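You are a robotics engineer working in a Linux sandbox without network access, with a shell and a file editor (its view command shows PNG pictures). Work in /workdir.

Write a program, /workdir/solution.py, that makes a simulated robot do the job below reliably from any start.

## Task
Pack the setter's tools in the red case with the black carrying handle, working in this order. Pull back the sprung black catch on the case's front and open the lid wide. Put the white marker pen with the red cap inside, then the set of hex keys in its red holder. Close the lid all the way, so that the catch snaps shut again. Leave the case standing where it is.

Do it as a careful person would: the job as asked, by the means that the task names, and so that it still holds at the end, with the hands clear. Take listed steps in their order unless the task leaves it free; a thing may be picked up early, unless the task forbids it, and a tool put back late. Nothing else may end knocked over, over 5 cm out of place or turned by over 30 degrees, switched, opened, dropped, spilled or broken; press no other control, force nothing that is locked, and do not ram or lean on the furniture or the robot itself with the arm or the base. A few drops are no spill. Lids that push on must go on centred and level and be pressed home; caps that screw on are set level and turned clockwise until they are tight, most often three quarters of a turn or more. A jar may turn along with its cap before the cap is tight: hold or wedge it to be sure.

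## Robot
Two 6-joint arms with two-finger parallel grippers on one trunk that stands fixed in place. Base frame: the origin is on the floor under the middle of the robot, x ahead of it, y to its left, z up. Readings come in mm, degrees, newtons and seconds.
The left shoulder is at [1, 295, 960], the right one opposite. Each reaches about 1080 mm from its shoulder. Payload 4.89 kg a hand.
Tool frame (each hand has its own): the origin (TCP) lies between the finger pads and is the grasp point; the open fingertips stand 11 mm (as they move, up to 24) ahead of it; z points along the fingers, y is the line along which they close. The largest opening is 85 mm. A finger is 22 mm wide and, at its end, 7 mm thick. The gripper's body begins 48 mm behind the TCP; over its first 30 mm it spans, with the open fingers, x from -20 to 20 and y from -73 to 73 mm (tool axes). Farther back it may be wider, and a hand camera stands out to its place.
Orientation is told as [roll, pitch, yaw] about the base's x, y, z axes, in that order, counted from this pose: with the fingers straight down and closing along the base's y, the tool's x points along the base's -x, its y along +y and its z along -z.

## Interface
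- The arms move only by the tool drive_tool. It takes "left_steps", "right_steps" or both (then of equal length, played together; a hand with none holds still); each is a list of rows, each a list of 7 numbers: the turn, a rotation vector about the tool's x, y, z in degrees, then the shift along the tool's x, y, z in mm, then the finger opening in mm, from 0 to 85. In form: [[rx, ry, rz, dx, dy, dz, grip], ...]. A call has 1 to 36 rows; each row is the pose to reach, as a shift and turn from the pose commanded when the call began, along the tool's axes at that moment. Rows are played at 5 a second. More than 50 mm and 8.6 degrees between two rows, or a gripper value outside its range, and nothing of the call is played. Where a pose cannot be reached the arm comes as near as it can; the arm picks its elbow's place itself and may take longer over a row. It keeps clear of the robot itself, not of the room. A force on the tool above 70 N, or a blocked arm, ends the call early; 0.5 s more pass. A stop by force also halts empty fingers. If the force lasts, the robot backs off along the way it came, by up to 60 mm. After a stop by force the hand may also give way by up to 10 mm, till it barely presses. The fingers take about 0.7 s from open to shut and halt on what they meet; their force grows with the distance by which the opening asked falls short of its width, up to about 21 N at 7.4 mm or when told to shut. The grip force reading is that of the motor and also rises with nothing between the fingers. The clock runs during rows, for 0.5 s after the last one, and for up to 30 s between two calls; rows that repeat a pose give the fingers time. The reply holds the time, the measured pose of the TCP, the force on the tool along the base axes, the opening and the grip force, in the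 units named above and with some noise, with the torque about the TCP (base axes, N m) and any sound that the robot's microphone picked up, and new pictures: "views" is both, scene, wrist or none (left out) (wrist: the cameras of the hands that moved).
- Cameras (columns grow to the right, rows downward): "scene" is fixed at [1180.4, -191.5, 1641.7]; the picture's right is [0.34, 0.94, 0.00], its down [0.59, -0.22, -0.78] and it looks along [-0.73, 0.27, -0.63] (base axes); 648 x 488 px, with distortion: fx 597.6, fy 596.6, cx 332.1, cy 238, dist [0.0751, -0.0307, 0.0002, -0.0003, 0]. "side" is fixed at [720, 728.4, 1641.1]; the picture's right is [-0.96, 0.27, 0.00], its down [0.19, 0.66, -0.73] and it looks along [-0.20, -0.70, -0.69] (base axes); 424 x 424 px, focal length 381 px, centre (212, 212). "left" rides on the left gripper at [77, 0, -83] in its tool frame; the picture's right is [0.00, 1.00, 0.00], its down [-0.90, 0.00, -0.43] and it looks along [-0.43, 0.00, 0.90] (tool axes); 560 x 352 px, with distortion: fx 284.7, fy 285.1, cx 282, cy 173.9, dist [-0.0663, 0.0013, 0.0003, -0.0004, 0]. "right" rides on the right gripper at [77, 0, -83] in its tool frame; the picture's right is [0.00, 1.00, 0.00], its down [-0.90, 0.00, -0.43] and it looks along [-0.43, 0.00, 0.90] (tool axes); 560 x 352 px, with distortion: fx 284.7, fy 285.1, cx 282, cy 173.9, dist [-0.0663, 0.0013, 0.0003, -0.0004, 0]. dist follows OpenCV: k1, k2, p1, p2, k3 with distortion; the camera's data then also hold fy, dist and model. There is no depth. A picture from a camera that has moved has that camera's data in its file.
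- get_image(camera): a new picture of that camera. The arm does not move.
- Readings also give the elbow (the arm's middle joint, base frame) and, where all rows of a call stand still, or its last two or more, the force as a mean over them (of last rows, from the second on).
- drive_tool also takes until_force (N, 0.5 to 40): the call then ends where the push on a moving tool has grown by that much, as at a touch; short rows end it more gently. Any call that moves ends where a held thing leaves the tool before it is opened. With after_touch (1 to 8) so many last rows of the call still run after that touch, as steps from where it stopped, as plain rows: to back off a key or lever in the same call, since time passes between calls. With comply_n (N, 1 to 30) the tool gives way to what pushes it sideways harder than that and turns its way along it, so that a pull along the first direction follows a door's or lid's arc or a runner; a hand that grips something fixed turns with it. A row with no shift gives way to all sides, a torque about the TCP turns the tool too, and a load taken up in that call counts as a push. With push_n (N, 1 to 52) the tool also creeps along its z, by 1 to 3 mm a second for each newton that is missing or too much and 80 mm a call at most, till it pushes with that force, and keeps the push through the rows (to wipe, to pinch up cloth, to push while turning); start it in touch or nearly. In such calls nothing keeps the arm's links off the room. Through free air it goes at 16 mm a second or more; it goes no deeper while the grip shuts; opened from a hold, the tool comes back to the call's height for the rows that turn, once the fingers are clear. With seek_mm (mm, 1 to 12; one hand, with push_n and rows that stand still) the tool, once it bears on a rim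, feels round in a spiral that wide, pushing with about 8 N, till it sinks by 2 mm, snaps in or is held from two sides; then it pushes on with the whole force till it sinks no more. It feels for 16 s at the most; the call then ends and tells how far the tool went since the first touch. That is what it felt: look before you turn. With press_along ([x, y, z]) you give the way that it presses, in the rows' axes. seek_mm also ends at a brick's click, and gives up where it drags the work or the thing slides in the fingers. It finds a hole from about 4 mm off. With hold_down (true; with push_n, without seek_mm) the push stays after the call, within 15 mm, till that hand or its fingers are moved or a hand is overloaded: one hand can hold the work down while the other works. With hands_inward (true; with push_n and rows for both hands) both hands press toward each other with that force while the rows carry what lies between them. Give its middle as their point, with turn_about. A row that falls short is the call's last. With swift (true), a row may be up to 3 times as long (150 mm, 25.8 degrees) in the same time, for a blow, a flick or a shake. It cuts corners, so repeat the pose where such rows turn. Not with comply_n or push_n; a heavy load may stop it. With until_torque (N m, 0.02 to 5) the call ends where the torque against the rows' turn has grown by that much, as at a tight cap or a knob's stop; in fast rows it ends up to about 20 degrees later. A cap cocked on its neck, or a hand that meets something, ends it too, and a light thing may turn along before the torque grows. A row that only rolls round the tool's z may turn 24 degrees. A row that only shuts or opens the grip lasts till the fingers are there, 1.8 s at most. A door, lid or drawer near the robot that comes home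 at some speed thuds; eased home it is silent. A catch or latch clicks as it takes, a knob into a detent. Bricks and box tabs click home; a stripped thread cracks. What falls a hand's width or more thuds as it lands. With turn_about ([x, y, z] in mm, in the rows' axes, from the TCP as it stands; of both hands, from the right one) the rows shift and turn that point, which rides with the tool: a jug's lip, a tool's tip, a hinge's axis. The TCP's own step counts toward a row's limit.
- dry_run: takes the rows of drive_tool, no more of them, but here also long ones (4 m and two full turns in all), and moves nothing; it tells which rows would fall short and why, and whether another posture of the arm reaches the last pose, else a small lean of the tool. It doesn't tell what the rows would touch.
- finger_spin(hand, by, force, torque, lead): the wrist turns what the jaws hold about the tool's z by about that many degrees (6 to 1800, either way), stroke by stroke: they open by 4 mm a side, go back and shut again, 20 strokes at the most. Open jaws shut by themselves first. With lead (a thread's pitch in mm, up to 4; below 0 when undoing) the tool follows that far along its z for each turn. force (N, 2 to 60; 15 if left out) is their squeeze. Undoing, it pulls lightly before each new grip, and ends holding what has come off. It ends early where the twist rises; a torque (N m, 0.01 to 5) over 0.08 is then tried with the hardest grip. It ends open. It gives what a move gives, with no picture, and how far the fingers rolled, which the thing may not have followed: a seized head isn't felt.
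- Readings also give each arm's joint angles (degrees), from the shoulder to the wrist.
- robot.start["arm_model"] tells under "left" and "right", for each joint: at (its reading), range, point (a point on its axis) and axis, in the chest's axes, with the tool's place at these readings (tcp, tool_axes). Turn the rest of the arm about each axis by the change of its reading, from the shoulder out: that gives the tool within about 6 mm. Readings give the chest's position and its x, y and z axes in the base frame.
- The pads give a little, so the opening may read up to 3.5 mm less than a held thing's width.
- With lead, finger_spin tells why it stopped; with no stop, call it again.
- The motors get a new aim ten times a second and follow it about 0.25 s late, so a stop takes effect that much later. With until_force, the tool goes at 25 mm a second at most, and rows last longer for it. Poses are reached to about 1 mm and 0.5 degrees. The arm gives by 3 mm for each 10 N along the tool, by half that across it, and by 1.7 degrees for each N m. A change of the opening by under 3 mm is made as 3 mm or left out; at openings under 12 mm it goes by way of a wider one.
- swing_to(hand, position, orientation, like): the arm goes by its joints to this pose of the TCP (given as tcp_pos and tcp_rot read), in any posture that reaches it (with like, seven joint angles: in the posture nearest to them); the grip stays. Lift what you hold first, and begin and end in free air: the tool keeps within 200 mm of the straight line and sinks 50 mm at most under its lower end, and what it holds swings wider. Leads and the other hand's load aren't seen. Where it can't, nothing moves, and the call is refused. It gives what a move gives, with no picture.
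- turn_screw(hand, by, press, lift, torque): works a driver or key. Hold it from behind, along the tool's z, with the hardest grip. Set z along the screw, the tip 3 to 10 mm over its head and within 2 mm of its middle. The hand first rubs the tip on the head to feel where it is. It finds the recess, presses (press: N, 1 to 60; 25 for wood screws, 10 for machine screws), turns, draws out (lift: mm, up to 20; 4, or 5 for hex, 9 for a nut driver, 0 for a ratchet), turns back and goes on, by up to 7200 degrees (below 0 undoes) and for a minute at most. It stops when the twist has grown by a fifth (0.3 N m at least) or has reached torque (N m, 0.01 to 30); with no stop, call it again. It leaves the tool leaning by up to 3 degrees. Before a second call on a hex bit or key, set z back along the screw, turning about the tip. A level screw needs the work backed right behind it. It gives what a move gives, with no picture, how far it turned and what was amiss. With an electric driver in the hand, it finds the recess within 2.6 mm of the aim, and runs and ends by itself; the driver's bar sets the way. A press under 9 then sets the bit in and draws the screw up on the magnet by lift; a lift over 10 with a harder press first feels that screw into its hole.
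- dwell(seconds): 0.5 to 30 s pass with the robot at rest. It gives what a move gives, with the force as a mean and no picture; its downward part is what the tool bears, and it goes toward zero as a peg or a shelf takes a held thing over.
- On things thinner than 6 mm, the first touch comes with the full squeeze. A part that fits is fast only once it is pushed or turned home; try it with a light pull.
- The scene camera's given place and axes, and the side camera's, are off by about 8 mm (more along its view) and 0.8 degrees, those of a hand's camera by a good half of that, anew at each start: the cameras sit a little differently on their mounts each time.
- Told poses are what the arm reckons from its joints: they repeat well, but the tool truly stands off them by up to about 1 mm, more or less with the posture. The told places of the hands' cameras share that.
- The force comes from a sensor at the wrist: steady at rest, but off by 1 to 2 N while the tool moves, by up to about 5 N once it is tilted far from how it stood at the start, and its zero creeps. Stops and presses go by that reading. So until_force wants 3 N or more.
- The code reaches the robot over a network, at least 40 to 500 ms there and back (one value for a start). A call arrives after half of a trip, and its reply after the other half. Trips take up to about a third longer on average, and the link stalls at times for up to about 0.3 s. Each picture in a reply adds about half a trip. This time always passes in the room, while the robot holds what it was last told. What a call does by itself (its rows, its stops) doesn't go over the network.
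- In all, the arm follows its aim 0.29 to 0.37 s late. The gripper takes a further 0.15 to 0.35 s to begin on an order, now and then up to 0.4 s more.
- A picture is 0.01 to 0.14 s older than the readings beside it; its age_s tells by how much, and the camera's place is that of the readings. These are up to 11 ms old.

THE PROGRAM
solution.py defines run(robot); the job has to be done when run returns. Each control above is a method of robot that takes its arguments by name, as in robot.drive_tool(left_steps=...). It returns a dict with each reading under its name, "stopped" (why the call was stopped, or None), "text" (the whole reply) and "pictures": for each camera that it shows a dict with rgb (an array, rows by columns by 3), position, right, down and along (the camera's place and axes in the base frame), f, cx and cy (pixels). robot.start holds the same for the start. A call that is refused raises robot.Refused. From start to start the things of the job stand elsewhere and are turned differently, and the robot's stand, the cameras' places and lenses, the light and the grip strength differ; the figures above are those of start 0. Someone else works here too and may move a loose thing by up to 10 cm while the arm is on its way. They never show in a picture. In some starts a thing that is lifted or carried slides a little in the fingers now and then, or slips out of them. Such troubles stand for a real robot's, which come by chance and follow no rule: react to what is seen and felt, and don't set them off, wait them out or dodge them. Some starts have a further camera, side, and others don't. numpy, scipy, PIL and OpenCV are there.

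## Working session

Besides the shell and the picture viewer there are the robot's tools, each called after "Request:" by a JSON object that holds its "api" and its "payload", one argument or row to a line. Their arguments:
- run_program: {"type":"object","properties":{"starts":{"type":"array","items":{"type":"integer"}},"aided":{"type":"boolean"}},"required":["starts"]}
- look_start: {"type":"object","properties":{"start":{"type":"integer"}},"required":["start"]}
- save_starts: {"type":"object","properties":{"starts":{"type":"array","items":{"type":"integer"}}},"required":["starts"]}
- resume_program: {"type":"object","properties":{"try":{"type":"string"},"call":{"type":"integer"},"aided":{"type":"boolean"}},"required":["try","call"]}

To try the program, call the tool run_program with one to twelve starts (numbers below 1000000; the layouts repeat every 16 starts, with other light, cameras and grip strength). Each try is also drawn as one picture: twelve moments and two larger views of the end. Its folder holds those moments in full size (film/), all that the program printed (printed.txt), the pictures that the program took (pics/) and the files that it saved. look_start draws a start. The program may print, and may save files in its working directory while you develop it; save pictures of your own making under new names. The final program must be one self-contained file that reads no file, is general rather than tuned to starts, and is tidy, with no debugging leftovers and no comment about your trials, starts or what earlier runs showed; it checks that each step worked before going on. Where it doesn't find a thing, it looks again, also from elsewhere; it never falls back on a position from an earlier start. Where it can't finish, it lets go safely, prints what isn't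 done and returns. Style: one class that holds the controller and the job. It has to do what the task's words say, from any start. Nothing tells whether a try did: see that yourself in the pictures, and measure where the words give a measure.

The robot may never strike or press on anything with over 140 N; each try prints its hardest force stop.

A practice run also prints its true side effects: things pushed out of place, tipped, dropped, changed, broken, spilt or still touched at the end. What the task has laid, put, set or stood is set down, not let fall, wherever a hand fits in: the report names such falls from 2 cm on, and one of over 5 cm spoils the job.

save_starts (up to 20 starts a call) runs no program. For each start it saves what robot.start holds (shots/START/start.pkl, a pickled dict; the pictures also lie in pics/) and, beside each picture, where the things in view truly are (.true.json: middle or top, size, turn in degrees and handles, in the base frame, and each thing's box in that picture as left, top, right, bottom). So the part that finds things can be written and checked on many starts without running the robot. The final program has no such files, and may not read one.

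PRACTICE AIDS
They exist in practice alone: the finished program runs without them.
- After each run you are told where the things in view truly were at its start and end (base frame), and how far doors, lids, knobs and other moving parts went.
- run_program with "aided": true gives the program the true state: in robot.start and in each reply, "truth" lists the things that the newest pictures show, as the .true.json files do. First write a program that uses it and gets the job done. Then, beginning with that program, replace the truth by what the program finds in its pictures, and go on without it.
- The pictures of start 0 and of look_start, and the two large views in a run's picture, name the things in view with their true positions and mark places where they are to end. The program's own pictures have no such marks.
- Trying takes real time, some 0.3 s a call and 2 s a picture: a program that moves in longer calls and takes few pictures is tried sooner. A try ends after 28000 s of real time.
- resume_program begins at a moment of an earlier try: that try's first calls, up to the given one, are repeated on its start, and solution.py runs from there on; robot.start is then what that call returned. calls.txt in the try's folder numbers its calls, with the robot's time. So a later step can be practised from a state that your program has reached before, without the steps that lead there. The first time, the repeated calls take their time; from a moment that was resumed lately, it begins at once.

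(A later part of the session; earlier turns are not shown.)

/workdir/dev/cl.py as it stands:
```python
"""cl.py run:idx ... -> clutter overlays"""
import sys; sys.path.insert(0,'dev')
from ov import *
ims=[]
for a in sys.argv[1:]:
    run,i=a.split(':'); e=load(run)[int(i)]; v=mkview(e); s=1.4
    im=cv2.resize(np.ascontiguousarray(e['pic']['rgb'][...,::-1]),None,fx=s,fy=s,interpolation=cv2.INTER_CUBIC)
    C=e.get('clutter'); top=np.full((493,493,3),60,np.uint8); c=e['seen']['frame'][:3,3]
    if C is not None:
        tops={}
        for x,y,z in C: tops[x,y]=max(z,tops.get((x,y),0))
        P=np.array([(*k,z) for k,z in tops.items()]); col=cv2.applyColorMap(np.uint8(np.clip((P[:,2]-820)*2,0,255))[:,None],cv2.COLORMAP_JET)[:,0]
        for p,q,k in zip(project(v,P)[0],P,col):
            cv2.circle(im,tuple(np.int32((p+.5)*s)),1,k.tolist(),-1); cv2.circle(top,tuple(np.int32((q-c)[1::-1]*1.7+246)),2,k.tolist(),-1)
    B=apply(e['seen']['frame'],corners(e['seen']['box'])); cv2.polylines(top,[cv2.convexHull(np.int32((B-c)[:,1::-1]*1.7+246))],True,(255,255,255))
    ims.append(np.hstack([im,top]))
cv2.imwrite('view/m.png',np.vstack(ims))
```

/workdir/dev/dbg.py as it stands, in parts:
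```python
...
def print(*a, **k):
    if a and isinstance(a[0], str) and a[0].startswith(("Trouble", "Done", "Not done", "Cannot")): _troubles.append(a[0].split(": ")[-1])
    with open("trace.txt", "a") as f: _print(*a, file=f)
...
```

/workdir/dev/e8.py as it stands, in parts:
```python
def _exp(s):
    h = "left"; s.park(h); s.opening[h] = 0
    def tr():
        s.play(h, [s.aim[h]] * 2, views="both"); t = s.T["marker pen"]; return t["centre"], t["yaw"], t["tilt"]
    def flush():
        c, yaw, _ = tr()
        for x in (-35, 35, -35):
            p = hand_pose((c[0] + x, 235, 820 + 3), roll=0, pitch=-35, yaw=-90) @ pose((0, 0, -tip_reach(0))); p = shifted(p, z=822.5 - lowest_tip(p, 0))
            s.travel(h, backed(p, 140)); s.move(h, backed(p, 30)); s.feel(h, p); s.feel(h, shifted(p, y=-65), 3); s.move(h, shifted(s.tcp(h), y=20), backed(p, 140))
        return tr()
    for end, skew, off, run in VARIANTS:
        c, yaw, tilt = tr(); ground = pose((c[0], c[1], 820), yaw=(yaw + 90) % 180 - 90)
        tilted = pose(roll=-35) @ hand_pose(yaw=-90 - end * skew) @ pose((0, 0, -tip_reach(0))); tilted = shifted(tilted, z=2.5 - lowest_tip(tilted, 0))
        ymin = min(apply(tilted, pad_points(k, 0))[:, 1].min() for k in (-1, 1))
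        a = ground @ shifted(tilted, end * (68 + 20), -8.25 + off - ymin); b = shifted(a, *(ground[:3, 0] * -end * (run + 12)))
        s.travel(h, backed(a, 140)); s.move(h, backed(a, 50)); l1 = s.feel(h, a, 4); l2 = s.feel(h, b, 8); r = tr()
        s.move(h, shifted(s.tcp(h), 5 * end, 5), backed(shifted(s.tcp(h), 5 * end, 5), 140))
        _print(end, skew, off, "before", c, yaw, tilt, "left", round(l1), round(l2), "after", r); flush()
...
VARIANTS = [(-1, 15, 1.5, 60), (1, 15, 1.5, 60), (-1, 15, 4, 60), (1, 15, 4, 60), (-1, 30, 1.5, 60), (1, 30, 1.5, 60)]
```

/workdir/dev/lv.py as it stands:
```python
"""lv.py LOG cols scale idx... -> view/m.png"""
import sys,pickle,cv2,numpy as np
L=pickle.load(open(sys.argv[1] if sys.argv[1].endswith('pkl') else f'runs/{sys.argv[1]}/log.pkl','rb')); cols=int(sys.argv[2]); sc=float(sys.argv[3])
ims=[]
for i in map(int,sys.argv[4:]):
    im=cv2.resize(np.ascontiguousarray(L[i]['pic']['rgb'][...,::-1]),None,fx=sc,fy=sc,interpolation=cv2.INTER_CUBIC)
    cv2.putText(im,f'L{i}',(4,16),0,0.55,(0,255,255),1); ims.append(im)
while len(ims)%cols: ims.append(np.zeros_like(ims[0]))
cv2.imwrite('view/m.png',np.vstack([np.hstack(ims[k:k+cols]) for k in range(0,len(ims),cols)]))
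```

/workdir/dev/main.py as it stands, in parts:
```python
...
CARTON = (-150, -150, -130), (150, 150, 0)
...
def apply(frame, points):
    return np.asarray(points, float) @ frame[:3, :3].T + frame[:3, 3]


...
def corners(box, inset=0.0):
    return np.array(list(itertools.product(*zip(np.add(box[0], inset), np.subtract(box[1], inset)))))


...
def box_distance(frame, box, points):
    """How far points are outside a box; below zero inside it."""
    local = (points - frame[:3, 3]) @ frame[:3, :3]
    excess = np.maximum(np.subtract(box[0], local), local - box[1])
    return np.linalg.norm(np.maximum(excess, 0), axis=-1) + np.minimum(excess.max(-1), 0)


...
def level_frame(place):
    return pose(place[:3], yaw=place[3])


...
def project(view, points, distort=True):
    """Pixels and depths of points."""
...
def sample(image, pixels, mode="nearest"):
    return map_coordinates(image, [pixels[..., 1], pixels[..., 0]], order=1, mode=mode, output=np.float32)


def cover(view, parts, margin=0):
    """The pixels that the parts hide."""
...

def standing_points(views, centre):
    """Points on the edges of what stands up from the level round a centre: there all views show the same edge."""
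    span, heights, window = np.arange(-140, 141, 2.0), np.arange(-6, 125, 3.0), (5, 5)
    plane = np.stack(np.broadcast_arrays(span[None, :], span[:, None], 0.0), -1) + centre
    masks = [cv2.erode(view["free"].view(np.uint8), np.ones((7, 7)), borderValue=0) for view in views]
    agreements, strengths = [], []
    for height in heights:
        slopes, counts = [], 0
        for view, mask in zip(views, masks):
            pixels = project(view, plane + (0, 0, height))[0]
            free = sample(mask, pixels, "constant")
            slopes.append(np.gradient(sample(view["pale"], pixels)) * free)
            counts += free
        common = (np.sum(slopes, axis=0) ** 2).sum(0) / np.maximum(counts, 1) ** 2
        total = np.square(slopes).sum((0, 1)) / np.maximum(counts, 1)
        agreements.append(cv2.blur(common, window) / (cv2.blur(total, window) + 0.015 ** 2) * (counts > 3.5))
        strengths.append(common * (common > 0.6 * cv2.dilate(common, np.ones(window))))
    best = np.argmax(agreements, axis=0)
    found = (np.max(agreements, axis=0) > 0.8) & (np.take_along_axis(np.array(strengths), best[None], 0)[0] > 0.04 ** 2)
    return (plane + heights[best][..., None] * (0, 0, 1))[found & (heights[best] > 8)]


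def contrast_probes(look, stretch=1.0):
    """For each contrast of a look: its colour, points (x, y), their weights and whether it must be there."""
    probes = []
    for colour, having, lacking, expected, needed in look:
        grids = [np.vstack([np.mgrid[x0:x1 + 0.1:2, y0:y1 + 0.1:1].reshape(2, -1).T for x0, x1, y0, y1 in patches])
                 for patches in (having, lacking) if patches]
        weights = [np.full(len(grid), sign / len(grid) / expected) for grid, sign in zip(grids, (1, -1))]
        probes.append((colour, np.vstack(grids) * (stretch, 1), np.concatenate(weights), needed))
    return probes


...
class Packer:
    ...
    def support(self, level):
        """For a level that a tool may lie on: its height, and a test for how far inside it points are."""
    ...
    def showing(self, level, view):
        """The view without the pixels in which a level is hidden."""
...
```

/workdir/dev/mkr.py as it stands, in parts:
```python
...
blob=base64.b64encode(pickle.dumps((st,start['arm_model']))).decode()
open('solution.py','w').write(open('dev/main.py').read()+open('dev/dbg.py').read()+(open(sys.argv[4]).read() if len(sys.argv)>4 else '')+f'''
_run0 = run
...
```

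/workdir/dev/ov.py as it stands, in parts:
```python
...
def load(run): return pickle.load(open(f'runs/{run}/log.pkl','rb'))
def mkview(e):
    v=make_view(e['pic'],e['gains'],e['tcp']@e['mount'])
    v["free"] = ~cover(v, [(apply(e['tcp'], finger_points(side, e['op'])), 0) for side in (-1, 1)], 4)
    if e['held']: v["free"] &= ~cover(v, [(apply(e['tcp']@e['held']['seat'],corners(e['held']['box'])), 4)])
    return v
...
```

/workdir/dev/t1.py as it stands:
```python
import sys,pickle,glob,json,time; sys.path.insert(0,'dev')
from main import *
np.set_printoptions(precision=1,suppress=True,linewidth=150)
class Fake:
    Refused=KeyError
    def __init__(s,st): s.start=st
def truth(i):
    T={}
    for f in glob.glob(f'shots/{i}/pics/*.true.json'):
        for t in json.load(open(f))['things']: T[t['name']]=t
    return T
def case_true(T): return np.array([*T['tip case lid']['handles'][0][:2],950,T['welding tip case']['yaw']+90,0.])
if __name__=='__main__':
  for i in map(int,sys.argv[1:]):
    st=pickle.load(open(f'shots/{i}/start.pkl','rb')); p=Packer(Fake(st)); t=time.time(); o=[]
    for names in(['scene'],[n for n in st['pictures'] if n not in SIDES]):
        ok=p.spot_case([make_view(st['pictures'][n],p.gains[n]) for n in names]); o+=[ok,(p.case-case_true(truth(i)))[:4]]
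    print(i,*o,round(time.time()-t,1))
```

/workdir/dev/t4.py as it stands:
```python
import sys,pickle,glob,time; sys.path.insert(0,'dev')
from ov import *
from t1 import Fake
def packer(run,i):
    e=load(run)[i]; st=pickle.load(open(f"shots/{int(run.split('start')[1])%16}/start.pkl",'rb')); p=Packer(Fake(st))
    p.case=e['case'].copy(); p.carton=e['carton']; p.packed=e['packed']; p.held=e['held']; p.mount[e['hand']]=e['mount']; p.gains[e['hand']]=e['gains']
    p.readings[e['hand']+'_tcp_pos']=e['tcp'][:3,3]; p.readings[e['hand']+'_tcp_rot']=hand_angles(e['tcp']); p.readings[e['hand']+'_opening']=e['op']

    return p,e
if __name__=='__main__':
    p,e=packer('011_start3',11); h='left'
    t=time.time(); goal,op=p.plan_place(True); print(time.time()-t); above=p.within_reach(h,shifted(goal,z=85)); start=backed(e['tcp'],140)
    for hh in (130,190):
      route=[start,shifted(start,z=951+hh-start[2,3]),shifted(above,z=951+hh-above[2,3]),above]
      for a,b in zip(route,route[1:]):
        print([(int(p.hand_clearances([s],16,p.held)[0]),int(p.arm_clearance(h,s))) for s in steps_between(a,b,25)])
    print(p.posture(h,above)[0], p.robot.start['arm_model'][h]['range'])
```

```bash
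cd /workdir; sed -n '18,200p' runs/022_start211/trace.txt | cut -c1-260 | head -90; echo ------; grep -n -A8 -B3 "not where it was" runs/022_start206/trace.txt | cut -c1-220; grep -h SLIP runs/022*/trace.txt | cut -c1-160
```

```text
[82s c40] grasp (array([ 2. ,  0. , 17.4]), array([ 0. , -0. , 85.5]), 38.5, 'room', 95.8)
[88s c42] grasp (array([ 2. ,  0. , 17.4]), array([ 0. , -0. , 85.5]), 38.5, 'room', 96.5)
[91s c44] grasp (array([ 2. ,  0. , 17.4]), array([ 0. , -0. , 85.5]), 38.5, 'room', 96.5)
[94s c45] feel left 0.4 None [-0.1, -0.3, 0.4]
[98s c47] feel left 3.1 touch [0.0, -0.1, 0.8]
[101s c49] open left 0 -> 16.7 21.1
[103s c50] seat L12 [ 1.9  0.  17.6] -> [ 2.1  0.  14.5] tilt 2.0 True true [ 1.9 -1.9 16.9]
[103s c50] place [ 1.  33.2 28.6] [ 0. -2. 50.] room 17.5
[111s c53] STOP stopped in row 8 (left hand): the held thing left the tool; the commanded pose is now the measured one
[111s c53] ['heard: thud']
[111s c53] SLIP marker pen after 9.6s from origin [ -0.4  -0.2 253.7] in case [-144.1  369.1  150.3] stopped in row 8 (left hand): the held thing left the tool; the commanded pose is now the measured one
Trouble packing the marker pen: the marker pen slipped out of the fingers.
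[113s c54] open left 10.0 -> 9.9 0.1
[117s c57] find L13 marker pen ('bench', array([600.5, 390.4, 828.4]), 36.0, 1, 1.47) 5.0 true ([602.0, 392.0, 828.0], 36.0, 145)
[136s c68] find L18 marker pen ('bench', array([601. , 391.4, 828.4]), 36.0, 1, 1.75) 5.0 true ([602.0, 392.0, 828.0], 36.0, 145)
[136s c68] inspect L18 ('bench', array([601.1, 391.4, 828.4]), 36, 'slope', 0) clutter 3688 true ([602.0, 392.0, 828.0], 36.0, 145, [814.0, 842.0])
[136s c68] grasp (array([-16. ,   0. ,  17.4]), array([ 0., -0., 36.]), 38.5, 'room', 16.9)
[136s c68] grasp (array([-16. ,   0. ,  17.4]), array([ 0., -0., 36.]), 38.5, 'room', 16.9)
[136s c68] grasp (array([-16. ,   0. ,  17.4]), array([ 0., -0., 36.]), 38.5, 'room', 16.9)
[141s c69] grasp (array([-16. ,   0. ,  17.4]), array([ 0., -0., 36.]), 38.5, 'room', 16.9)
[145s c71] grasp (array([-16. ,   0. ,  17.4]), array([ 0., -0., 36.]), 38.5, 'room', 16.1)
[148s c73] grasp (array([-16. ,   0. ,  17.4]), array([ 0. , -0. , 35.2]), 38.5, 'room', 15.4)
[151s c74] feel left 0.7 None [-0.2, -0.3, 0.2]
[155s c76] feel left 2.9 touch [0.0, -0.4, 0.2]
[158s c78] open left 0 -> 16.7 20.4
[159s c79] seat L22 [-16.    0.   17.3] -> [-16.    0.   15.3] tilt -0.4 True true [-16.1   1.2  17.6]
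[159s c79] place [-6.3 23.7 28.4] [ 0.  0. 50.] room 13.3
[169s c81] STOP stopped in row 22 (left hand): the held thing left the tool; the commanded pose is now the measured one
[169s c81] ['heard: thud']
[169s c81] SLIP marker pen after 10.7s from origin [  41.1 -327.6  233.9] in case [-69.9 134.1 130.3] stopped in row 22 (left hand): the held thing left the tool; the commanded pose is now the measured one
Trouble packing the marker pen: the marker pen slipped out of the fingers.
[170s c82] open left 10.0 -> 9.9 0.0
[176s c85] find L23 marker pen ('bench', array([815.3, 120.3, 828.4]), 178.5, 1, 1.36) 5.0 true ([816.0, 119.0, 829.0], 179.0, 153)
[200s c96] find L28 marker pen ('bench', array([815.8, 120.3, 828.4]), -179.2, 1, 1.52) 5.0 true ([816.0, 119.0, 829.0], 179.0, 153)
[200s c96] inspect L28 ('bench', array([815.8, 120.3, 828.4]), -179, 'slope', 0) clutter 18049 true ([816.0, 119.0, 829.0], 179.0, 153, [816.0, 843.0])
[200s c96] grasp (array([-16. ,  -2.8,  19.7]), array([-8. ,  0. ,  0.8]), 26.5, 'room', 3.7)
[200s c96] grasp (array([-16. ,  -2.8,  19.7]), array([-8. ,  0. ,  0.8]), 26.5, 'room', 3.7)
[200s c96] grasp (array([-16. ,  -2.8,  19.7]), array([-8. ,  0. ,  0.8]), 26.5, 'room', 3.7)
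[209s c97] grasp (array([-16. ,  -2.8,  19.7]), array([-8. ,  0. ,  0.8]), 26.5, 'room', 3.7)
[215s c99] grasp (array([-16. ,  -2.8,  19.7]), array([-8. , -0. , -0.7]), 26.5, 'room', 4.3)
[219s c101] grasp (array([-16. ,  -2.8,  19.7]), array([-8. , -0. , -0.7]), 26.5, 'room', 4.3)
[223s c102] feel left 14.0 touch [-0.1, 0.0, 1.6]
Trouble packing the marker pen: the fingers met something above the marker pen.
[225s c103] open left 36.0 -> 36.1 0.1
[234s c107] find L31 marker pen ('bench', array([814.3, 120.8, 828.4]), 178.5, 1, 1.33) 5.0 true ([816.0, 119.0, 829.0], 179.0, 154)
[260s c118] find L36 marker pen ('bench', array([815.8, 120.3, 828.4]), -179.2, 1, 1.54) 5.0 true ([816.0, 119.0, 829.0], 179.0, 154)
[260s c118] inspect L36 ('bench', array([815.9, 120.3, 828.4]), -179, 'slope', 0) clutter 18333 true ([816.0, 119.0, 829.0], 179.0, 154, [816.0, 843.0])
[260s c118] grasp (array([-16. ,  -2.8,  19.7]), array([-8. ,  0. ,  0.8]), 26.5, 'room', 3.7)
[260s c118] grasp (array([-16. ,  -2.8,  19.7]), array([-8. ,  0. ,  0.8]), 26.5, 'room', 3.7)
[260s c118] grasp (array([-16. ,  -2.8,  19.7]), array([-8. ,  0. ,  0.8]), 26.5, 'room', 3.7)
[267s c119] grasp (array([-16. ,  -2.8,  19.7]), array([-8. ,  0. ,  0.8]), 26.5, 'room', 3.7)
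[271s c121] grasp (array([-16. ,  -2.8,  19.7]), array([-8. , -0. , -0.7]), 26.5, 'room', 4.3)
[276s c123] grasp (array([-16. ,  -2.8,  19.7]), array([-8. , -0. , -0.7]), 26.5, 'room', 4.3)
[279s c124] feel left 13.7 touch [0.3, -0.3, 1.2]
Trouble packing the marker pen: the fingers met something above the marker pen.
[281s c125] open left 36.4 -> 36.3 0.0
[290s c129] find L39 marker pen ('bench', array([815.6, 120.3, 828.4]), 178.5, 1, 1.34) 5.0 true ([816.0, 119.0, 829.0], 179.0, 154)
[314s c140] find L44 marker pen ('bench', array([816.1, 120.3, 828.4]), -179.2, 1, 1.55) 5.0 true ([816.0, 119.0, 829.0], 179.0, 154)
[314s c140] inspect L44 ('bench', array([815.6, 120.3, 828.4]), -179, 'slope', 0) clutter 17133 true ([816.0, 119.0, 829.0], 179.0, 154, [816.0, 842.0])
[314s c140] grasp None
[314s c140] nudge None
Trouble packing the marker pen: there is no room to take the marker pen.
[326s c144] find L45 marker pen ('bench', array([814.9, 120.9, 828.4]), 178.5, 1, 1.34) 5.0 true ([816.0, 119.0, 829.0], 179.0, 154)
[350s c155] find L50 marker pen ('bench', array([815.9, 120.9, 828.4]), -180.0, 1, 1.54) 5.0 true ([816.0, 119.0, 829.0], 179.0, 154)
[350s c155] inspect L50 ('bench', array([815.5, 120.4, 828.4]), -179, 'slope', 0) clutter 17909 true ([816.0, 119.0, 829.0], 179.0, 154, [816.0, 842.0])
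[350s c155] grasp (array([-16. ,  -2.8,  19.7]), array([-8. ,  0. ,  0.8]), 26.5, 'room', 3.0)
[350s c155] grasp (array([-16. ,  -2.8,  19.7]), array([-8. ,  0. ,  0.8]), 26.5, 'room', 3.0)
[350s c155] grasp (array([-16. ,  -2.8,  19.7]), array([-8. ,  0. ,  0.8]), 26.5, 'room', 3.0)
[357s c156] grasp (array([-16. ,  -2.8,  19.7]), array([-8. ,  0. ,  0.8]), 26.5, 'room', 3.0)
[361s c158] grasp (array([-16. ,  -2.8,  19.7]), array([-8. , -0. , -0.7]), 26.5, 'room', 3.8)
[365s c160] grasp (array([-16. ,  -2.8,  19.7]), array([-8. , -0. , -0.7]), 26.5, 'room', 4.0)
[369s c161] feel left 13.9 touch [-0.1, -0.1, 1.7]
Trouble packing the marker pen: the fingers met something above the marker pen.
[371s c162] open left 36.4 -> 36.3 0.0
[380s c166] find L53 marker pen ('bench', array([815.6, 119.9, 828.4]), 178.5, 1, 1.39) 5.0 true ([816.0, 118.0, 829.0], 179.0, 155)
[405s c177] find L58 marker pen ('bench', array([815.6, 120.4, 828.4]), -179.2, 1, 1.54) 5.0 true ([816.0, 118.0, 829.0], 179.0, 155)
[405s c177] inspect L58 ('bench', array([815.6, 119.9, 828.4]), -179, 'slope', 0) clutter 16948 true ([816.0, 118.0, 829.0], 179.0, 155, [816.0, 842.0])
[405s c177] grasp (array([-16. ,  -2.8,  19.7]), array([-8. ,  0. ,  0.8]), 26.5, 'room', 3.7)
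[405s c177] grasp (array([-16. ,  -2.8,  19.7]), array([-8. ,  0. ,  0.8]), 26.5, 'room', 3.7)
[405s c177] grasp (array([-16. ,  -2.8,  19.7]), array([-8. ,  0. ,  0.8]), 26.5, 'room', 3.7)
[413s c178] grasp (array([-16. ,  -2.8,  19.7]), array([-8. ,  0. ,  0.8]), 26.5, 'room', 3.7)
[418s c180] grasp (array([-16. ,  -2.8,  19.7]), array([-8. , -0. , -0.7]), 26.5, 'room', 3.8)
[423s c182] grasp (array([-16. ,  -2.8,  19.7]), array([-8. , -0. , -0.7]), 26.5, 'room', 3.8)
[426s c183] feel left 13.9 touch [-0.1, 0.2, 1.4]
Trouble packing the marker pen: the fingers met something above the marker pen.
[428s c184] open left 36.4 -> 36.3 0.1
[437s c188] find L61 marker pen ('bench', array([815. , 119.8, 828.4]), 179.3, 1, 1.32) 5.0 true ([816.0, 118.0, 829.0], 179.0, 156)
[461s c199] find L66 marker pen ('bench', array([815. , 120.3, 828.4]), -179.2, 1, 1.53) 5.0 true ([816.0, 118.0, 829.0], 179.0, 156)
[461s c199] inspect L66 ('bench', array([815.5, 120.3, 828.4]), -179, 'slope', 0) clutter 17314 true ([816.0, 118.0, 829.0], 179.0, 156, [816.0, 842.0])
[461s c199] grasp (array([-16. ,  -2.8,  19.7]), array([-8. ,  0. ,  0.8]), 26.5, 'room', 3.7)
------
107-[362s c172] find L54 hex key set ('case', array([686.4,   4. , 968.7]), -21.8, 1, 2.06) 12.0 true ([687.0, 4.0, 968.0], -21.0, 0)
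108-[373s c175] case L55 True [667.2  47.6 951.2  28.7  94.4] 0.94 lid true 100.0
109-[376s c177] case L56 False [667.2  47.6 951.2  28.7 100. ] 0.51 lid true 100.0
110:Trouble closing the lid: the case is not where it was.
111-[381s c180] case L57 True [667.6  48.1 951.2  28.9  93.8] 0.95 lid true 100.0
112-[384s c182] case L58 False [667.6  48.1 951.2  28.9 100. ] 0.51 lid true 100.0
113:Trouble closing the lid: the case is not where it was.
114-[389s c185] case L59 True [667.1  48.  951.2  28.7  94. ] 0.95 lid true 100.0
115-[392s c187] case L60 True [668.   49.1 951.2  28.7 100. ] 0.57 lid true 100.0
116-[396s c189] feel left 0.9 None [2.3, 0.6, 1.9]
117-[398s c190] open left 0 -> 28.0 29.0
118-[399s c191] open left 23.8 -> 28.0 15.3
119-[407s c192] ['heard: click']
120-[410s c193] open left 50.0 -> 49.6 0.1
121-[414s c196] case L61 True [663.6  43.5 951.2  29.1  -0.9] 0.85 lid true -0.0
[111s c52] SLIP marker pen after 9.9s from origin [ -58.2 -182.3  236. ] in case [ 18.9 251.6 130.2] stopped in row 17 (left hand): the held thing left the tool
[220s c106] SLIP hex key set after 10.0s from origin [ 43.5 189.  234.1] in case [-171.7 -228.7  130.2] stopped in row 17 (right hand): the held thing left the 
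[282s c135] SLIP hex key set after 7.5s from origin [  3.8  19.1 143.5] in case [-206.  -238.8   44.8] stopped in row 4 (right hand): the held thing left the to
[111s c53] SLIP marker pen after 9.6s from origin [ -0.4  -0.2 253.7] in case [-144.1  369.1  150.3] stopped in row 8 (left hand): the held thing left the tool;
[169s c81] SLIP marker pen after 10.7s from origin [  41.1 -327.6  233.9] in case [-69.9 134.1 130.3] stopped in row 22 (left hand): the held thing left the too
```

View /workdir/runs/022_start211/film.png

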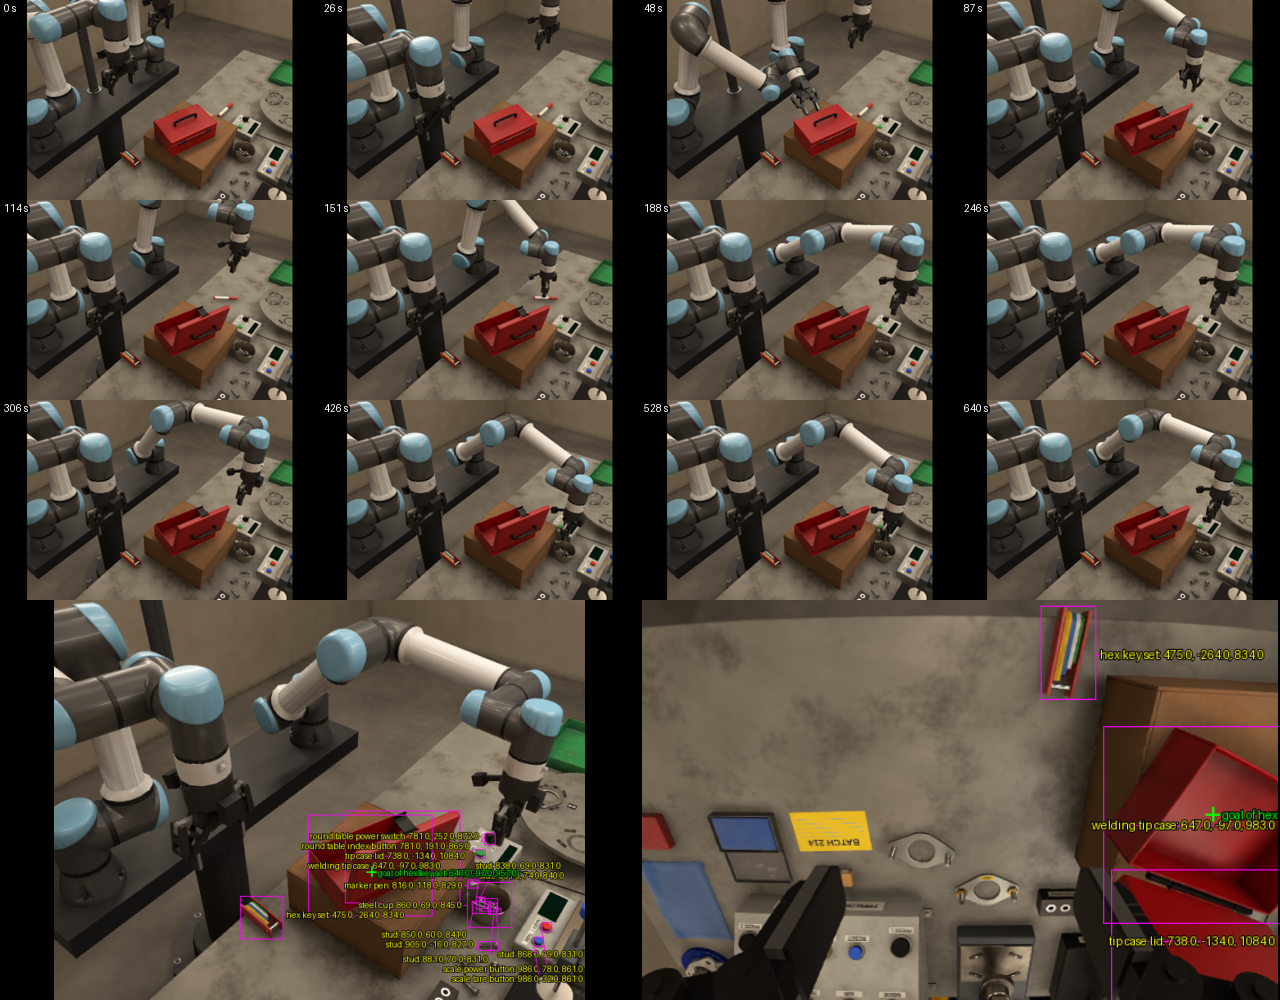

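```bash
cd /workdir; python3 dev/cl.py 022_start211:28; cp view/m.png view/a.png; python3 dev/lv.py 022_start211 2 1.15 24 26 29 30; grep carton runs/022_start211/trace.txt
```

```text
[37s c19] carton [652.  -48.7 949.4   0. ]
```

View /workdir/view/a.png

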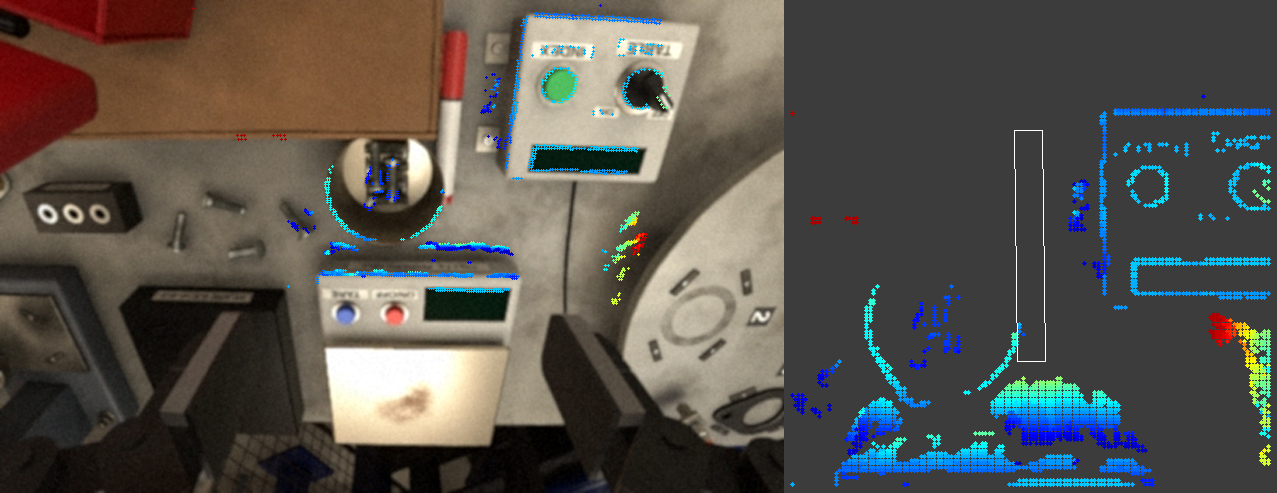

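View /workdir/view/m.png

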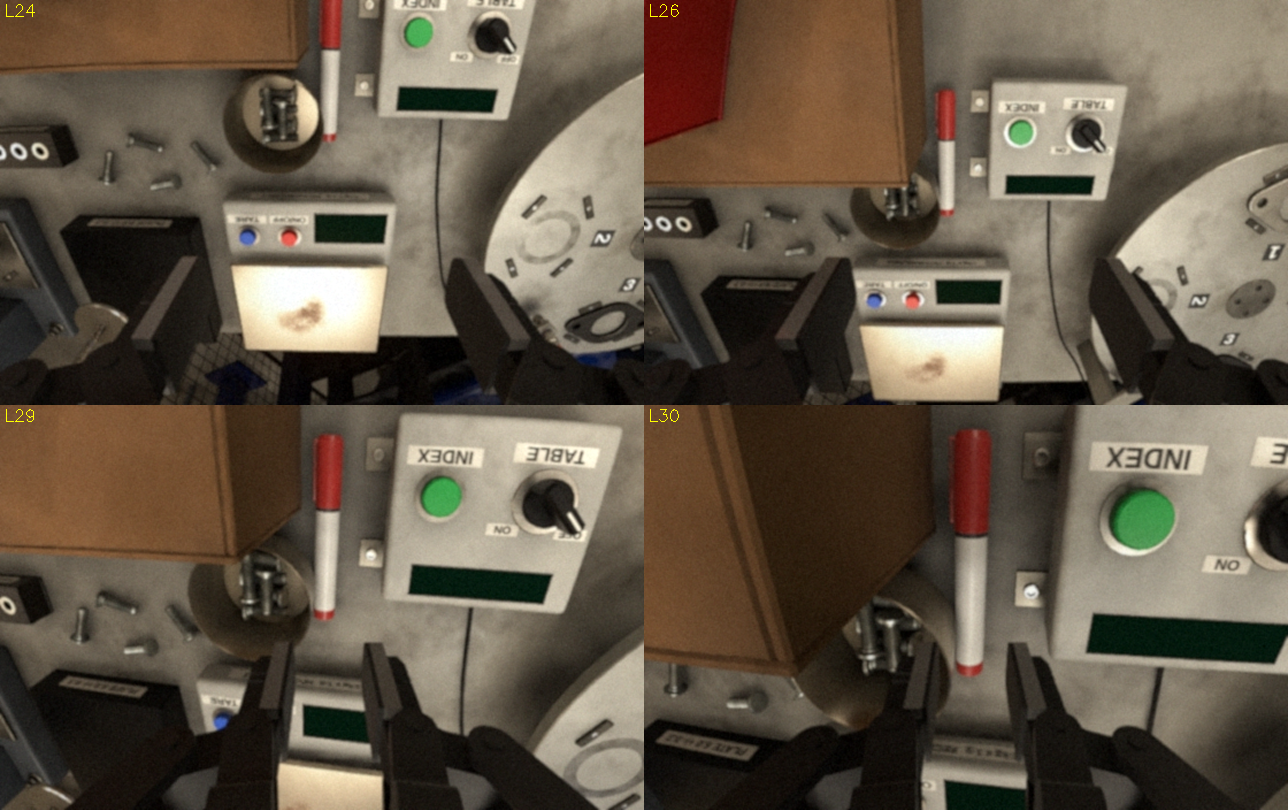

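```bash
cd /workdir; cp dev/main.py dev/main_v5.py; cat dev/ov.py; cat > dev/t8.py <<'EOF'
"""t8.py run:idx ... -> recomputed clutter overlays"""
import sys,time; sys.path.insert(0,'dev')
from t4 import *
def tops_of(run,i):
    p,e=packer(run,i); L=load(run); seen=e['seen']; views=[p.showing('bench',mkview(L[k])) for k in range(i-4,i+1)]
    t=time.time(); P=standing_points(views,(*seen['frame'][:2,3],p.support('bench')[0])); print(run,i,len(P),round(time.time()-t,1))
    return p,e,P[box_distance(seen['frame'],seen['box'],P)>7]
if __name__=='__main__':
  ims=[]
  for a in sys.argv[1:]:
    run,i=a.split(':'); p,e,P=tops_of(run,int(i)); v=mkview(e); s=1.1; H=int(352*s+.5)
    im=cv2.resize(np.ascontiguousarray(e['pic']['rgb'][...,::-1]),(616,H),interpolation=cv2.INTER_CUBIC)
    top=np.full((H,H,3),60,np.uint8); c=e['seen']['frame'][:3,3]
    col=cv2.applyColorMap(np.uint8(np.clip((P[:,2]-820)*2,0,255))[:,None],cv2.COLORMAP_JET)[:,0] if len(P) else []
    for pp,q,k in zip(project(v,P)[0],P,col):
        cv2.circle(im,tuple(np.int32((pp+.5)*s)),0,k.tolist(),-1); cv2.circle(top,tuple(np.int32((q-c)[1::-1]*1.1+H/2)),1,k.tolist(),-1)
    for fr,box in ((e['seen']['frame'],e['seen']['box']),(level_frame(p.carton),CARTON)):
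        B=apply(fr,corners(box)); cv2.polylines(top,[cv2.convexHull(np.int32((B-c)[:,1::-1]*1.1+H/2))],True,(255,255,255))
    ims.append(np.hstack([im,top]))
  cv2.imwrite('view/m.png',np.vstack(ims))
EOF
python3 - <<'EOF'
import re
s=open('dev/main.py').read()
a=s.index('def standing_points'); b=s.index('def contrast_probes')
s=s[:a]+'''def standing_points(views, centre):
    """Points on the edges of what stands on the level round a centre, where all views agree better than on it."""
    span, heights, window = np.arange(-170, 171, 1.5), np.arange(-3, 110, 3.0), (7, 7)
    ground = np.stack(np.broadcast_arrays(span[None, :], span[:, None], 0.0), -1) + centre
    rays = np.mean([view["pose"][:3, 3] for view in views], axis=0) - ground
    rays /= rays[..., 2:]
    masks = [cv2.erode(view["free"].view(np.uint8), np.ones((7, 7)), borderValue=0) for view in views]
    details = [view["pale"] - cv2.GaussianBlur(view["pale"], (0, 0), 3) for view in views]
    agreements, strengths = [], []
    for height in heights:
        pixels = [project(view, ground + height * rays)[0] for view in views]
        free = np.array([sample(mask, spots, "constant") for mask, spots in zip(masks, pixels)])
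        values = free * [sample(detail, spots) for detail, spots in zip(details, pixels)]
        count, total = free.sum(0), np.square(values).sum(0)
        common = (values.sum(0) ** 2 - total) / np.maximum(count - 1, 1)
        agreements.append(cv2.blur(common, window) / cv2.blur(total + count * 0.012 ** 2 + 1e-9, window) * (count > 2.5))
        strengths.append(common * (common > 0.5 * cv2.dilate(common, np.ones(window))))
    best, peak = np.argmax(agreements, axis=0), np.max(agreements, axis=0)
    found = (peak > 0.7) & (peak > np.max(agreements[:3], axis=0) + 0.25) & (heights[best] > 8)
    found &= np.take_along_axis(np.array(strengths), best[None], 0)[0] > 0
    return (ground + heights[best][..., None] * rays)[found]


'''+s[b:]
open('dev/main.py','w').write(s)
EOF
grep -h inspect runs/022_start206/trace.txt | cut -c1-200; python3 dev/t8.py 022_start211:28 022_start211:18 020_start109:17
```

```text
"""ov.py scale run:idx[:true] ... -> overlay of fitted case outline with edge misses"""
import sys,pickle; sys.path.insert(0,'dev')
from main import *
np.set_printoptions(precision=1,suppress=True,linewidth=150)
def load(run): return pickle.load(open(f'runs/{run}/log.pkl','rb'))
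def mkview(e):
    v=make_view(e['pic'],e['gains'],e['tcp']@e['mount'])
    v["free"] = ~cover(v, [(apply(e['tcp'], finger_points(side, e['op'])), 0) for side in (-1, 1)], 4)
    if e['held']: v["free"] &= ~cover(v, [(apply(e['tcp']@e['held']['seat'],corners(e['held']['box'])), 4)])
    return v
def true_case(e):
    T=e['truth']; return np.array([*T['tip case lid']['pivot'][:2],950,np.degrees(np.arctan2(*T['tip case lid']['axis'][1::-1]))-90,T['tip case lid']['now']])
def draw(e,v,parts,s=2):
    im=cv2.resize(np.ascontiguousarray(np.clip(e['pic']['rgb'][...,::-1]*1.4,0,255).astype(np.uint8)),None,fx=s,fy=s,interpolation=cv2.INTER_CUBIC)
    for k,part in enumerate(parts):
        b=outline(v,part[0]); px,n=outline_pixels(v,part,b)
        free=v['free']&~cover(v,parts[:k]+parts[k+1:],6)
        seen=sample(np.pad(free[5:-5, 5:-5], 5).view(np.uint8), px, "constant") > 0.9
        ed,ok=find_edges(v['red'],px,n,4)
        for p,q,o,z in zip(px,ed,ok,seen):
            if not z: continue
            cv2.circle(im,tuple(np.int32((p+.5)*s)),2,(0,255,0) if o and np.linalg.norm(p-q)<1.5 else (0,255,255) if o else (255,255,0),-1)
    return im
if __name__=='__main__':
    ims=[]
    for a in sys.argv[2:]:
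        run,i=a.split(':')[:2]; e=load(run)[int(i)]; v=mkview(e); st=e['case'].copy()
        st[4]=round(e['truth']['tip case lid']['now'])
        st,ag=fit_edges(v,'red',case_parts,st,(10,10,.001,5,.001),(14,8,5,3,3)); print(a,st,ag)
        ims.append(draw(e,v,case_parts(st),float(sys.argv[1])))
    while len(ims)%2: ims.append(ims[0]*0)
    cv2.imwrite('view/m.png',np.vstack([np.hstack(ims[k:k+2]) for k in range(0,len(ims),2)]))
[135s c67] inspect L18 ('bench', array([574.3, 291.2, 830.2]), 179, 'slope', 0) clutter 422 true ([574.0, 292.0, 830.0], 178.0, 36, [816.0, 843.0])
[251s c122] inspect L37 ('bench', array([ 596.6, -286.2,  835.2]), -11, 'slope', 0) clutter 5710 true ([596.0, -286.0, 834.0], -10.0, 0, [820.0, 848.0])
[312s c151] inspect L47 ('bench', array([ 588.6, -228.3,  835.2]), 16, 'slope', 0) clutter 3040 true ([588.0, -228.0, 834.0], 16.0, 0, [820.0, 848.0])
022_start211 28 2793 1.1
022_start211 18 209 1.0
020_start109 17 961 1.7
```

View /workdir/view/m.png

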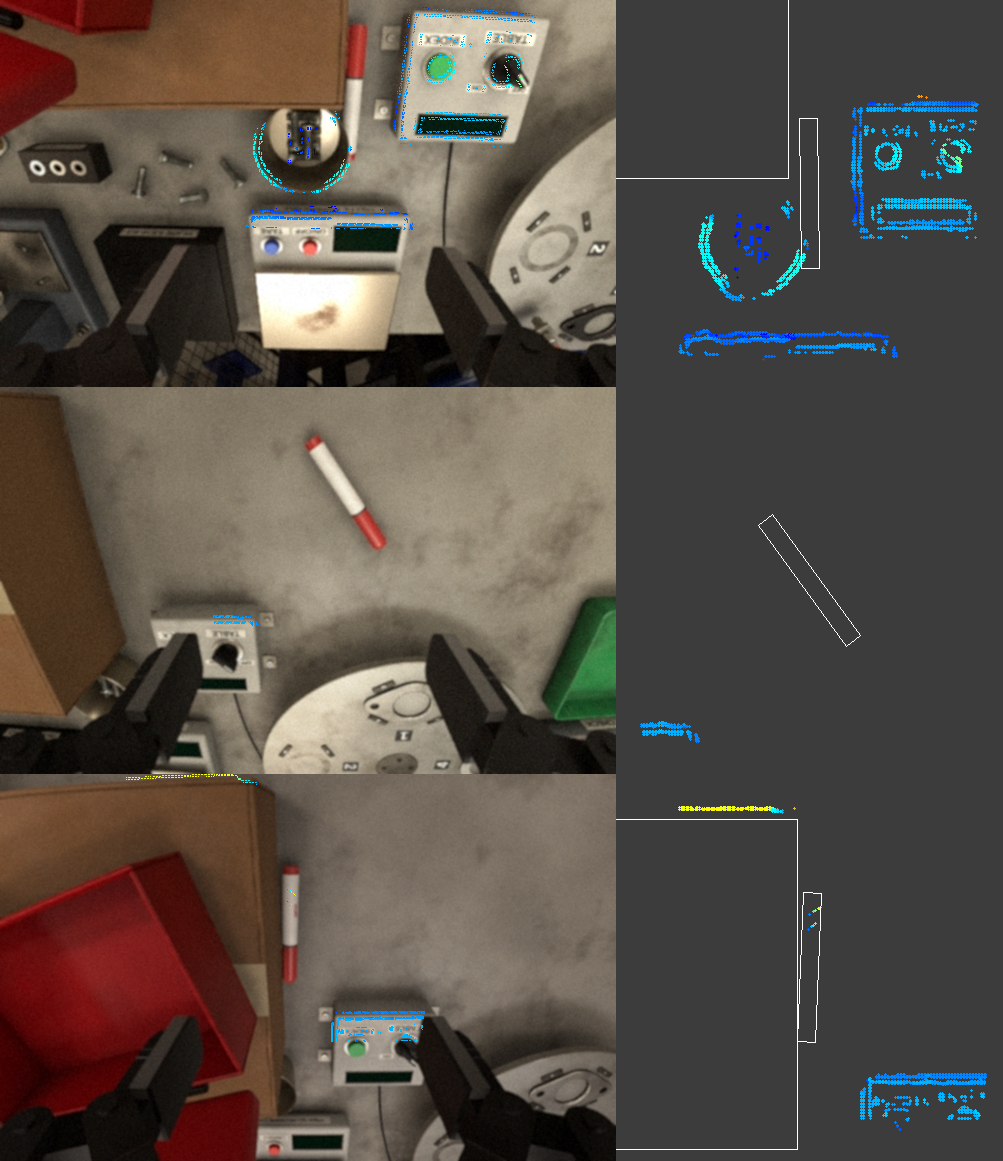

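```bash
cd /workdir; python3 - <<'EOF'
s=open('dev/main.py').read()
a=s.index('def standing_points'); b=s.index('def contrast_probes')
s=s[:a]+'''def standing_points(views, centre):
    """Points on the edges of what stands on the level round a centre, where all views agree better than on it."""
    span, heights, window = np.arange(-190, 191, 1.5), np.arange(-3, 140, 3.0), (7, 7)
    ground = np.stack(np.broadcast_arrays(span[None, :], span[:, None], 0.0), -1) + centre
    rays = np.mean([view["pose"][:3, 3] for view in views], axis=0) - ground
    rays /= rays[..., 2:]
    masks = [cv2.erode(view["free"].view(np.uint8), np.ones((7, 7)), borderValue=0) for view in views]
    details = [view["pale"] - cv2.GaussianBlur(view["pale"], (0, 0), 4) for view in views]
    agreements, crests = [], []
    for height in heights:
        pixels = [project(view, ground + height * rays)[0] for view in views]
        free = np.array([sample(mask, spots, "constant") for mask, spots in zip(masks, pixels)])
        slopes = free * np.gradient([sample(detail, spots) for detail, spots in zip(details, pixels)], axis=(1, 2))
        count, total = free.sum(0), np.square(slopes).sum((0, 1))
        common = (np.square(slopes.sum(1)).sum(0) - total) / np.maximum(count - 1, 1)
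        agreements.append(cv2.blur(common, window) / cv2.blur(total + (count + 1) * 0.005 ** 2, window) * (count > 2.5))
        crests.append(common > 0.5 * cv2.dilate(common, np.ones(window)))
    best, peak = np.argmax(agreements, axis=0), np.max(agreements, axis=0)
    found = (peak > 0.6) & (peak > np.max(agreements[:3], axis=0) + 0.25) & (heights[best] > 8)
    points = (ground + heights[best][..., None] * rays)[found & np.take_along_axis(np.array(crests), best[None], 0)[0]]
    return points[KDTree(points).query_ball_point(points, 6, return_length=True) > 6]


'''+s[b:]
open('dev/main.py','w').write(s)
s=open('dev/t8.py').read()
s=s.replace("    t=time.time(); P=","    views=[{**v,'free':v['free']&~cover(v,[(apply(seen['frame'],corners(seen['box'],4)),4)])} for v in views]\n    t=time.time(); P=")
open('dev/t8.py','w').write(s)
EOF
python3 dev/t8.py 022_start211:28 022_start206:37 020_start109:17
```

```text
022_start211 28 3003 2.7
022_start206 37 47 2.6
020_start109 17 1197 2.6
```

View /workdir/view/m.png

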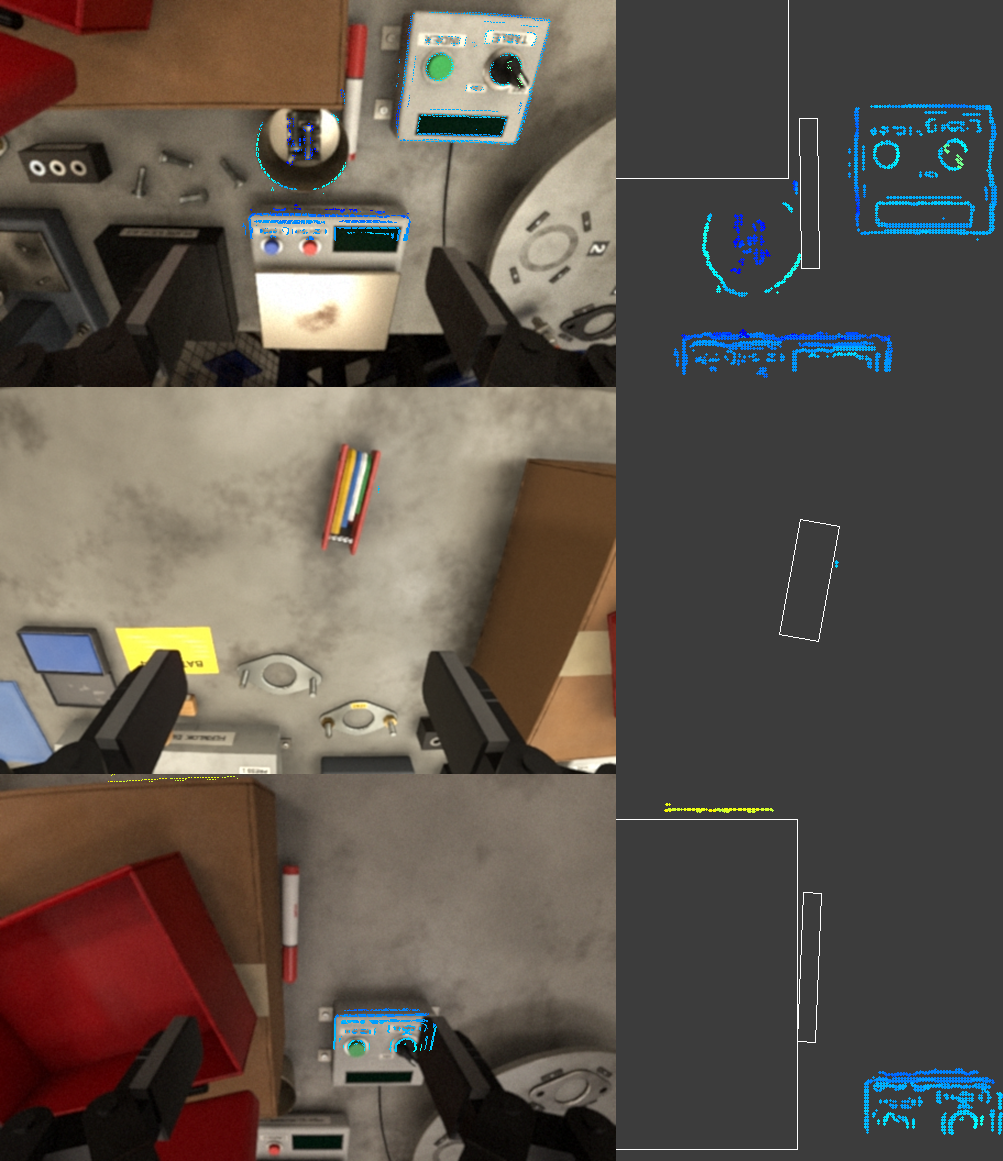

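```bash
cd /workdir; sed -n '1,3p;50,64p' runs/020_start109/calls.txt; python3 - <<'EOF'
s=open('dev/e8.py').read()
s=s.replace('''    for end, skew, off, run in VARIANTS:
        c, yaw, tilt = tr();''','''    for end, skew, off, run in VARIANTS:
        c, yaw, tilt = tr()
        if abs(c[2] - 829) > 4 or abs(c[1] - 159) > 6: _print("not flush", c, yaw); return
       ''')
s=s.replace("       ground = pose","       ground = pose").replace("return\n        ground","return\n        ground")
open('dev/e8.py','w').write(s)
EOF
sed -n 12,20p dev/e8.py | cut -c1-140; python3 dev/mkr.py 019_start109 53 m dev/e8.py; python3 -c "import ast;ast.parse(open('/workdir/solution.py').read())"
```

```text
1 2.7 s drive_tool
2 3.8 s drive_tool
3 7.0 s drive_tool
50 97.6 s drive_tool
51 98.7 s drive_tool
52 101.6 s drive_tool
53 104.5 s drive_tool
54 106.8 s drive_tool
55 109.3 s drive_tool
56 110.6 s drive_tool
57 111.7 s drive_tool
58 113.5 s drive_tool
59 114.5 s drive_tool
60 116.6 s drive_tool
61 119.6 s drive_tool
62 120.7 s drive_tool
63 122.5 s drive_tool
64 123.6 s drive_tool
    for end, skew, off, run in VARIANTS:
        c, yaw, tilt = tr()
        if abs(c[2] - 829) > 4 or abs(c[1] - 159) > 6: _print("not flush", c, yaw); return
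        ground = pose((c[0], c[1], 820), yaw=(yaw + 90) % 180 - 90)
        tilted = pose(roll=-35) @ hand_pose(yaw=-90 - end * skew) @ pose((0, 0, -tip_reach(0))); tilted = shifted(tilted, z=2.5 - lowest_tip
        ymin = min(apply(tilted, pad_points(k, 0))[:, 1].min() for k in (-1, 1))
        a = ground @ shifted(tilted, end * (68 + 20), -8.25 + off - ymin); b = shifted(a, *(ground[:3, 0] * -end * (run + 12)))
        s.travel(h, backed(a, 140)); s.move(h, backed(a, 50)); l1 = s.feel(h, a, 4); l2 = s.feel(h, b, 8); r = tr()
        s.move(h, shifted(s.tcp(h), 5 * end, 5), backed(shifted(s.tcp(h), 5 * end, 5), 140))
```

Request:
{"api": "resume_program", "payload": {
  "try": "020_start109",
  "call": 59,
  "aided": true
}}

```text
start 109: the program ran to its end; ended at 126 s after 4 calls; force stops 0; side effects: paint marker was dropped, not set down; marker pen was let fall 8 cm into its place; picture: runs/023_start109/film.png
truly, at the start (base frame, mm): tip case lid middle [693.0, 16.0, 1026.0], turned to -0.0 degrees (shut 0.0, open 100.0); marker pen middle [697.0, 403.0, 829.0], turned 12.0 degrees; welding tip case middle [695.0, 16.0, 983.0], turned -72.0 degrees; hex key set middle [725.0, -407.0, 834.0], turned -109.0 degrees; tip case catch middle [619.0, -9.0, 1003.0], turned to -0.0 degrees (shut 0.0, open 40.0)
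truly, at the end (base frame, mm): tip case lid middle [787.0, 45.0, 1084.0], turned to 100.0 degrees (shut 0.0, open 100.0); marker pen middle [680.0, 45.0, 963.0], turned -32.0 degrees; welding tip case middle [693.0, 15.0, 983.0], turned -72.0 degrees; hex key set middle [725.0, -407.0, 834.0], turned -109.0 degrees; tip case catch middle [779.0, 43.0, 1165.0], turned to -0.0 degrees (shut 0.0, open 40.0); round table power switch middle [831.0, 302.0, 872.0], turned to 0.0 degrees (shut 0.0, open 90.0); round table index button middle [831.0, 241.0, 865.0], slid to -0.0 (shut 0.0, open 4.0)
truly, parts that move: tip case lid turns from 0 (shut) to 100 (open) degrees: -0 at the start, -0 to 100 on the way, 100 at the end; tip case catch turns from 0 (shut) to 40 (open) degrees: -0 at the start, -0 to -0 on the way, -0 at the end; round table index button slides from 0 (shut) to 4 (open) mm: -0 at the start, -0 to -0 on the way, -0 at the end; round table power switch turns from 0 (shut) to 90 (open) degrees: 0 at the start, 0 to 0 on the way, 0 at the end
not flush [680.0, 45.0, 963.0] -32.0
```

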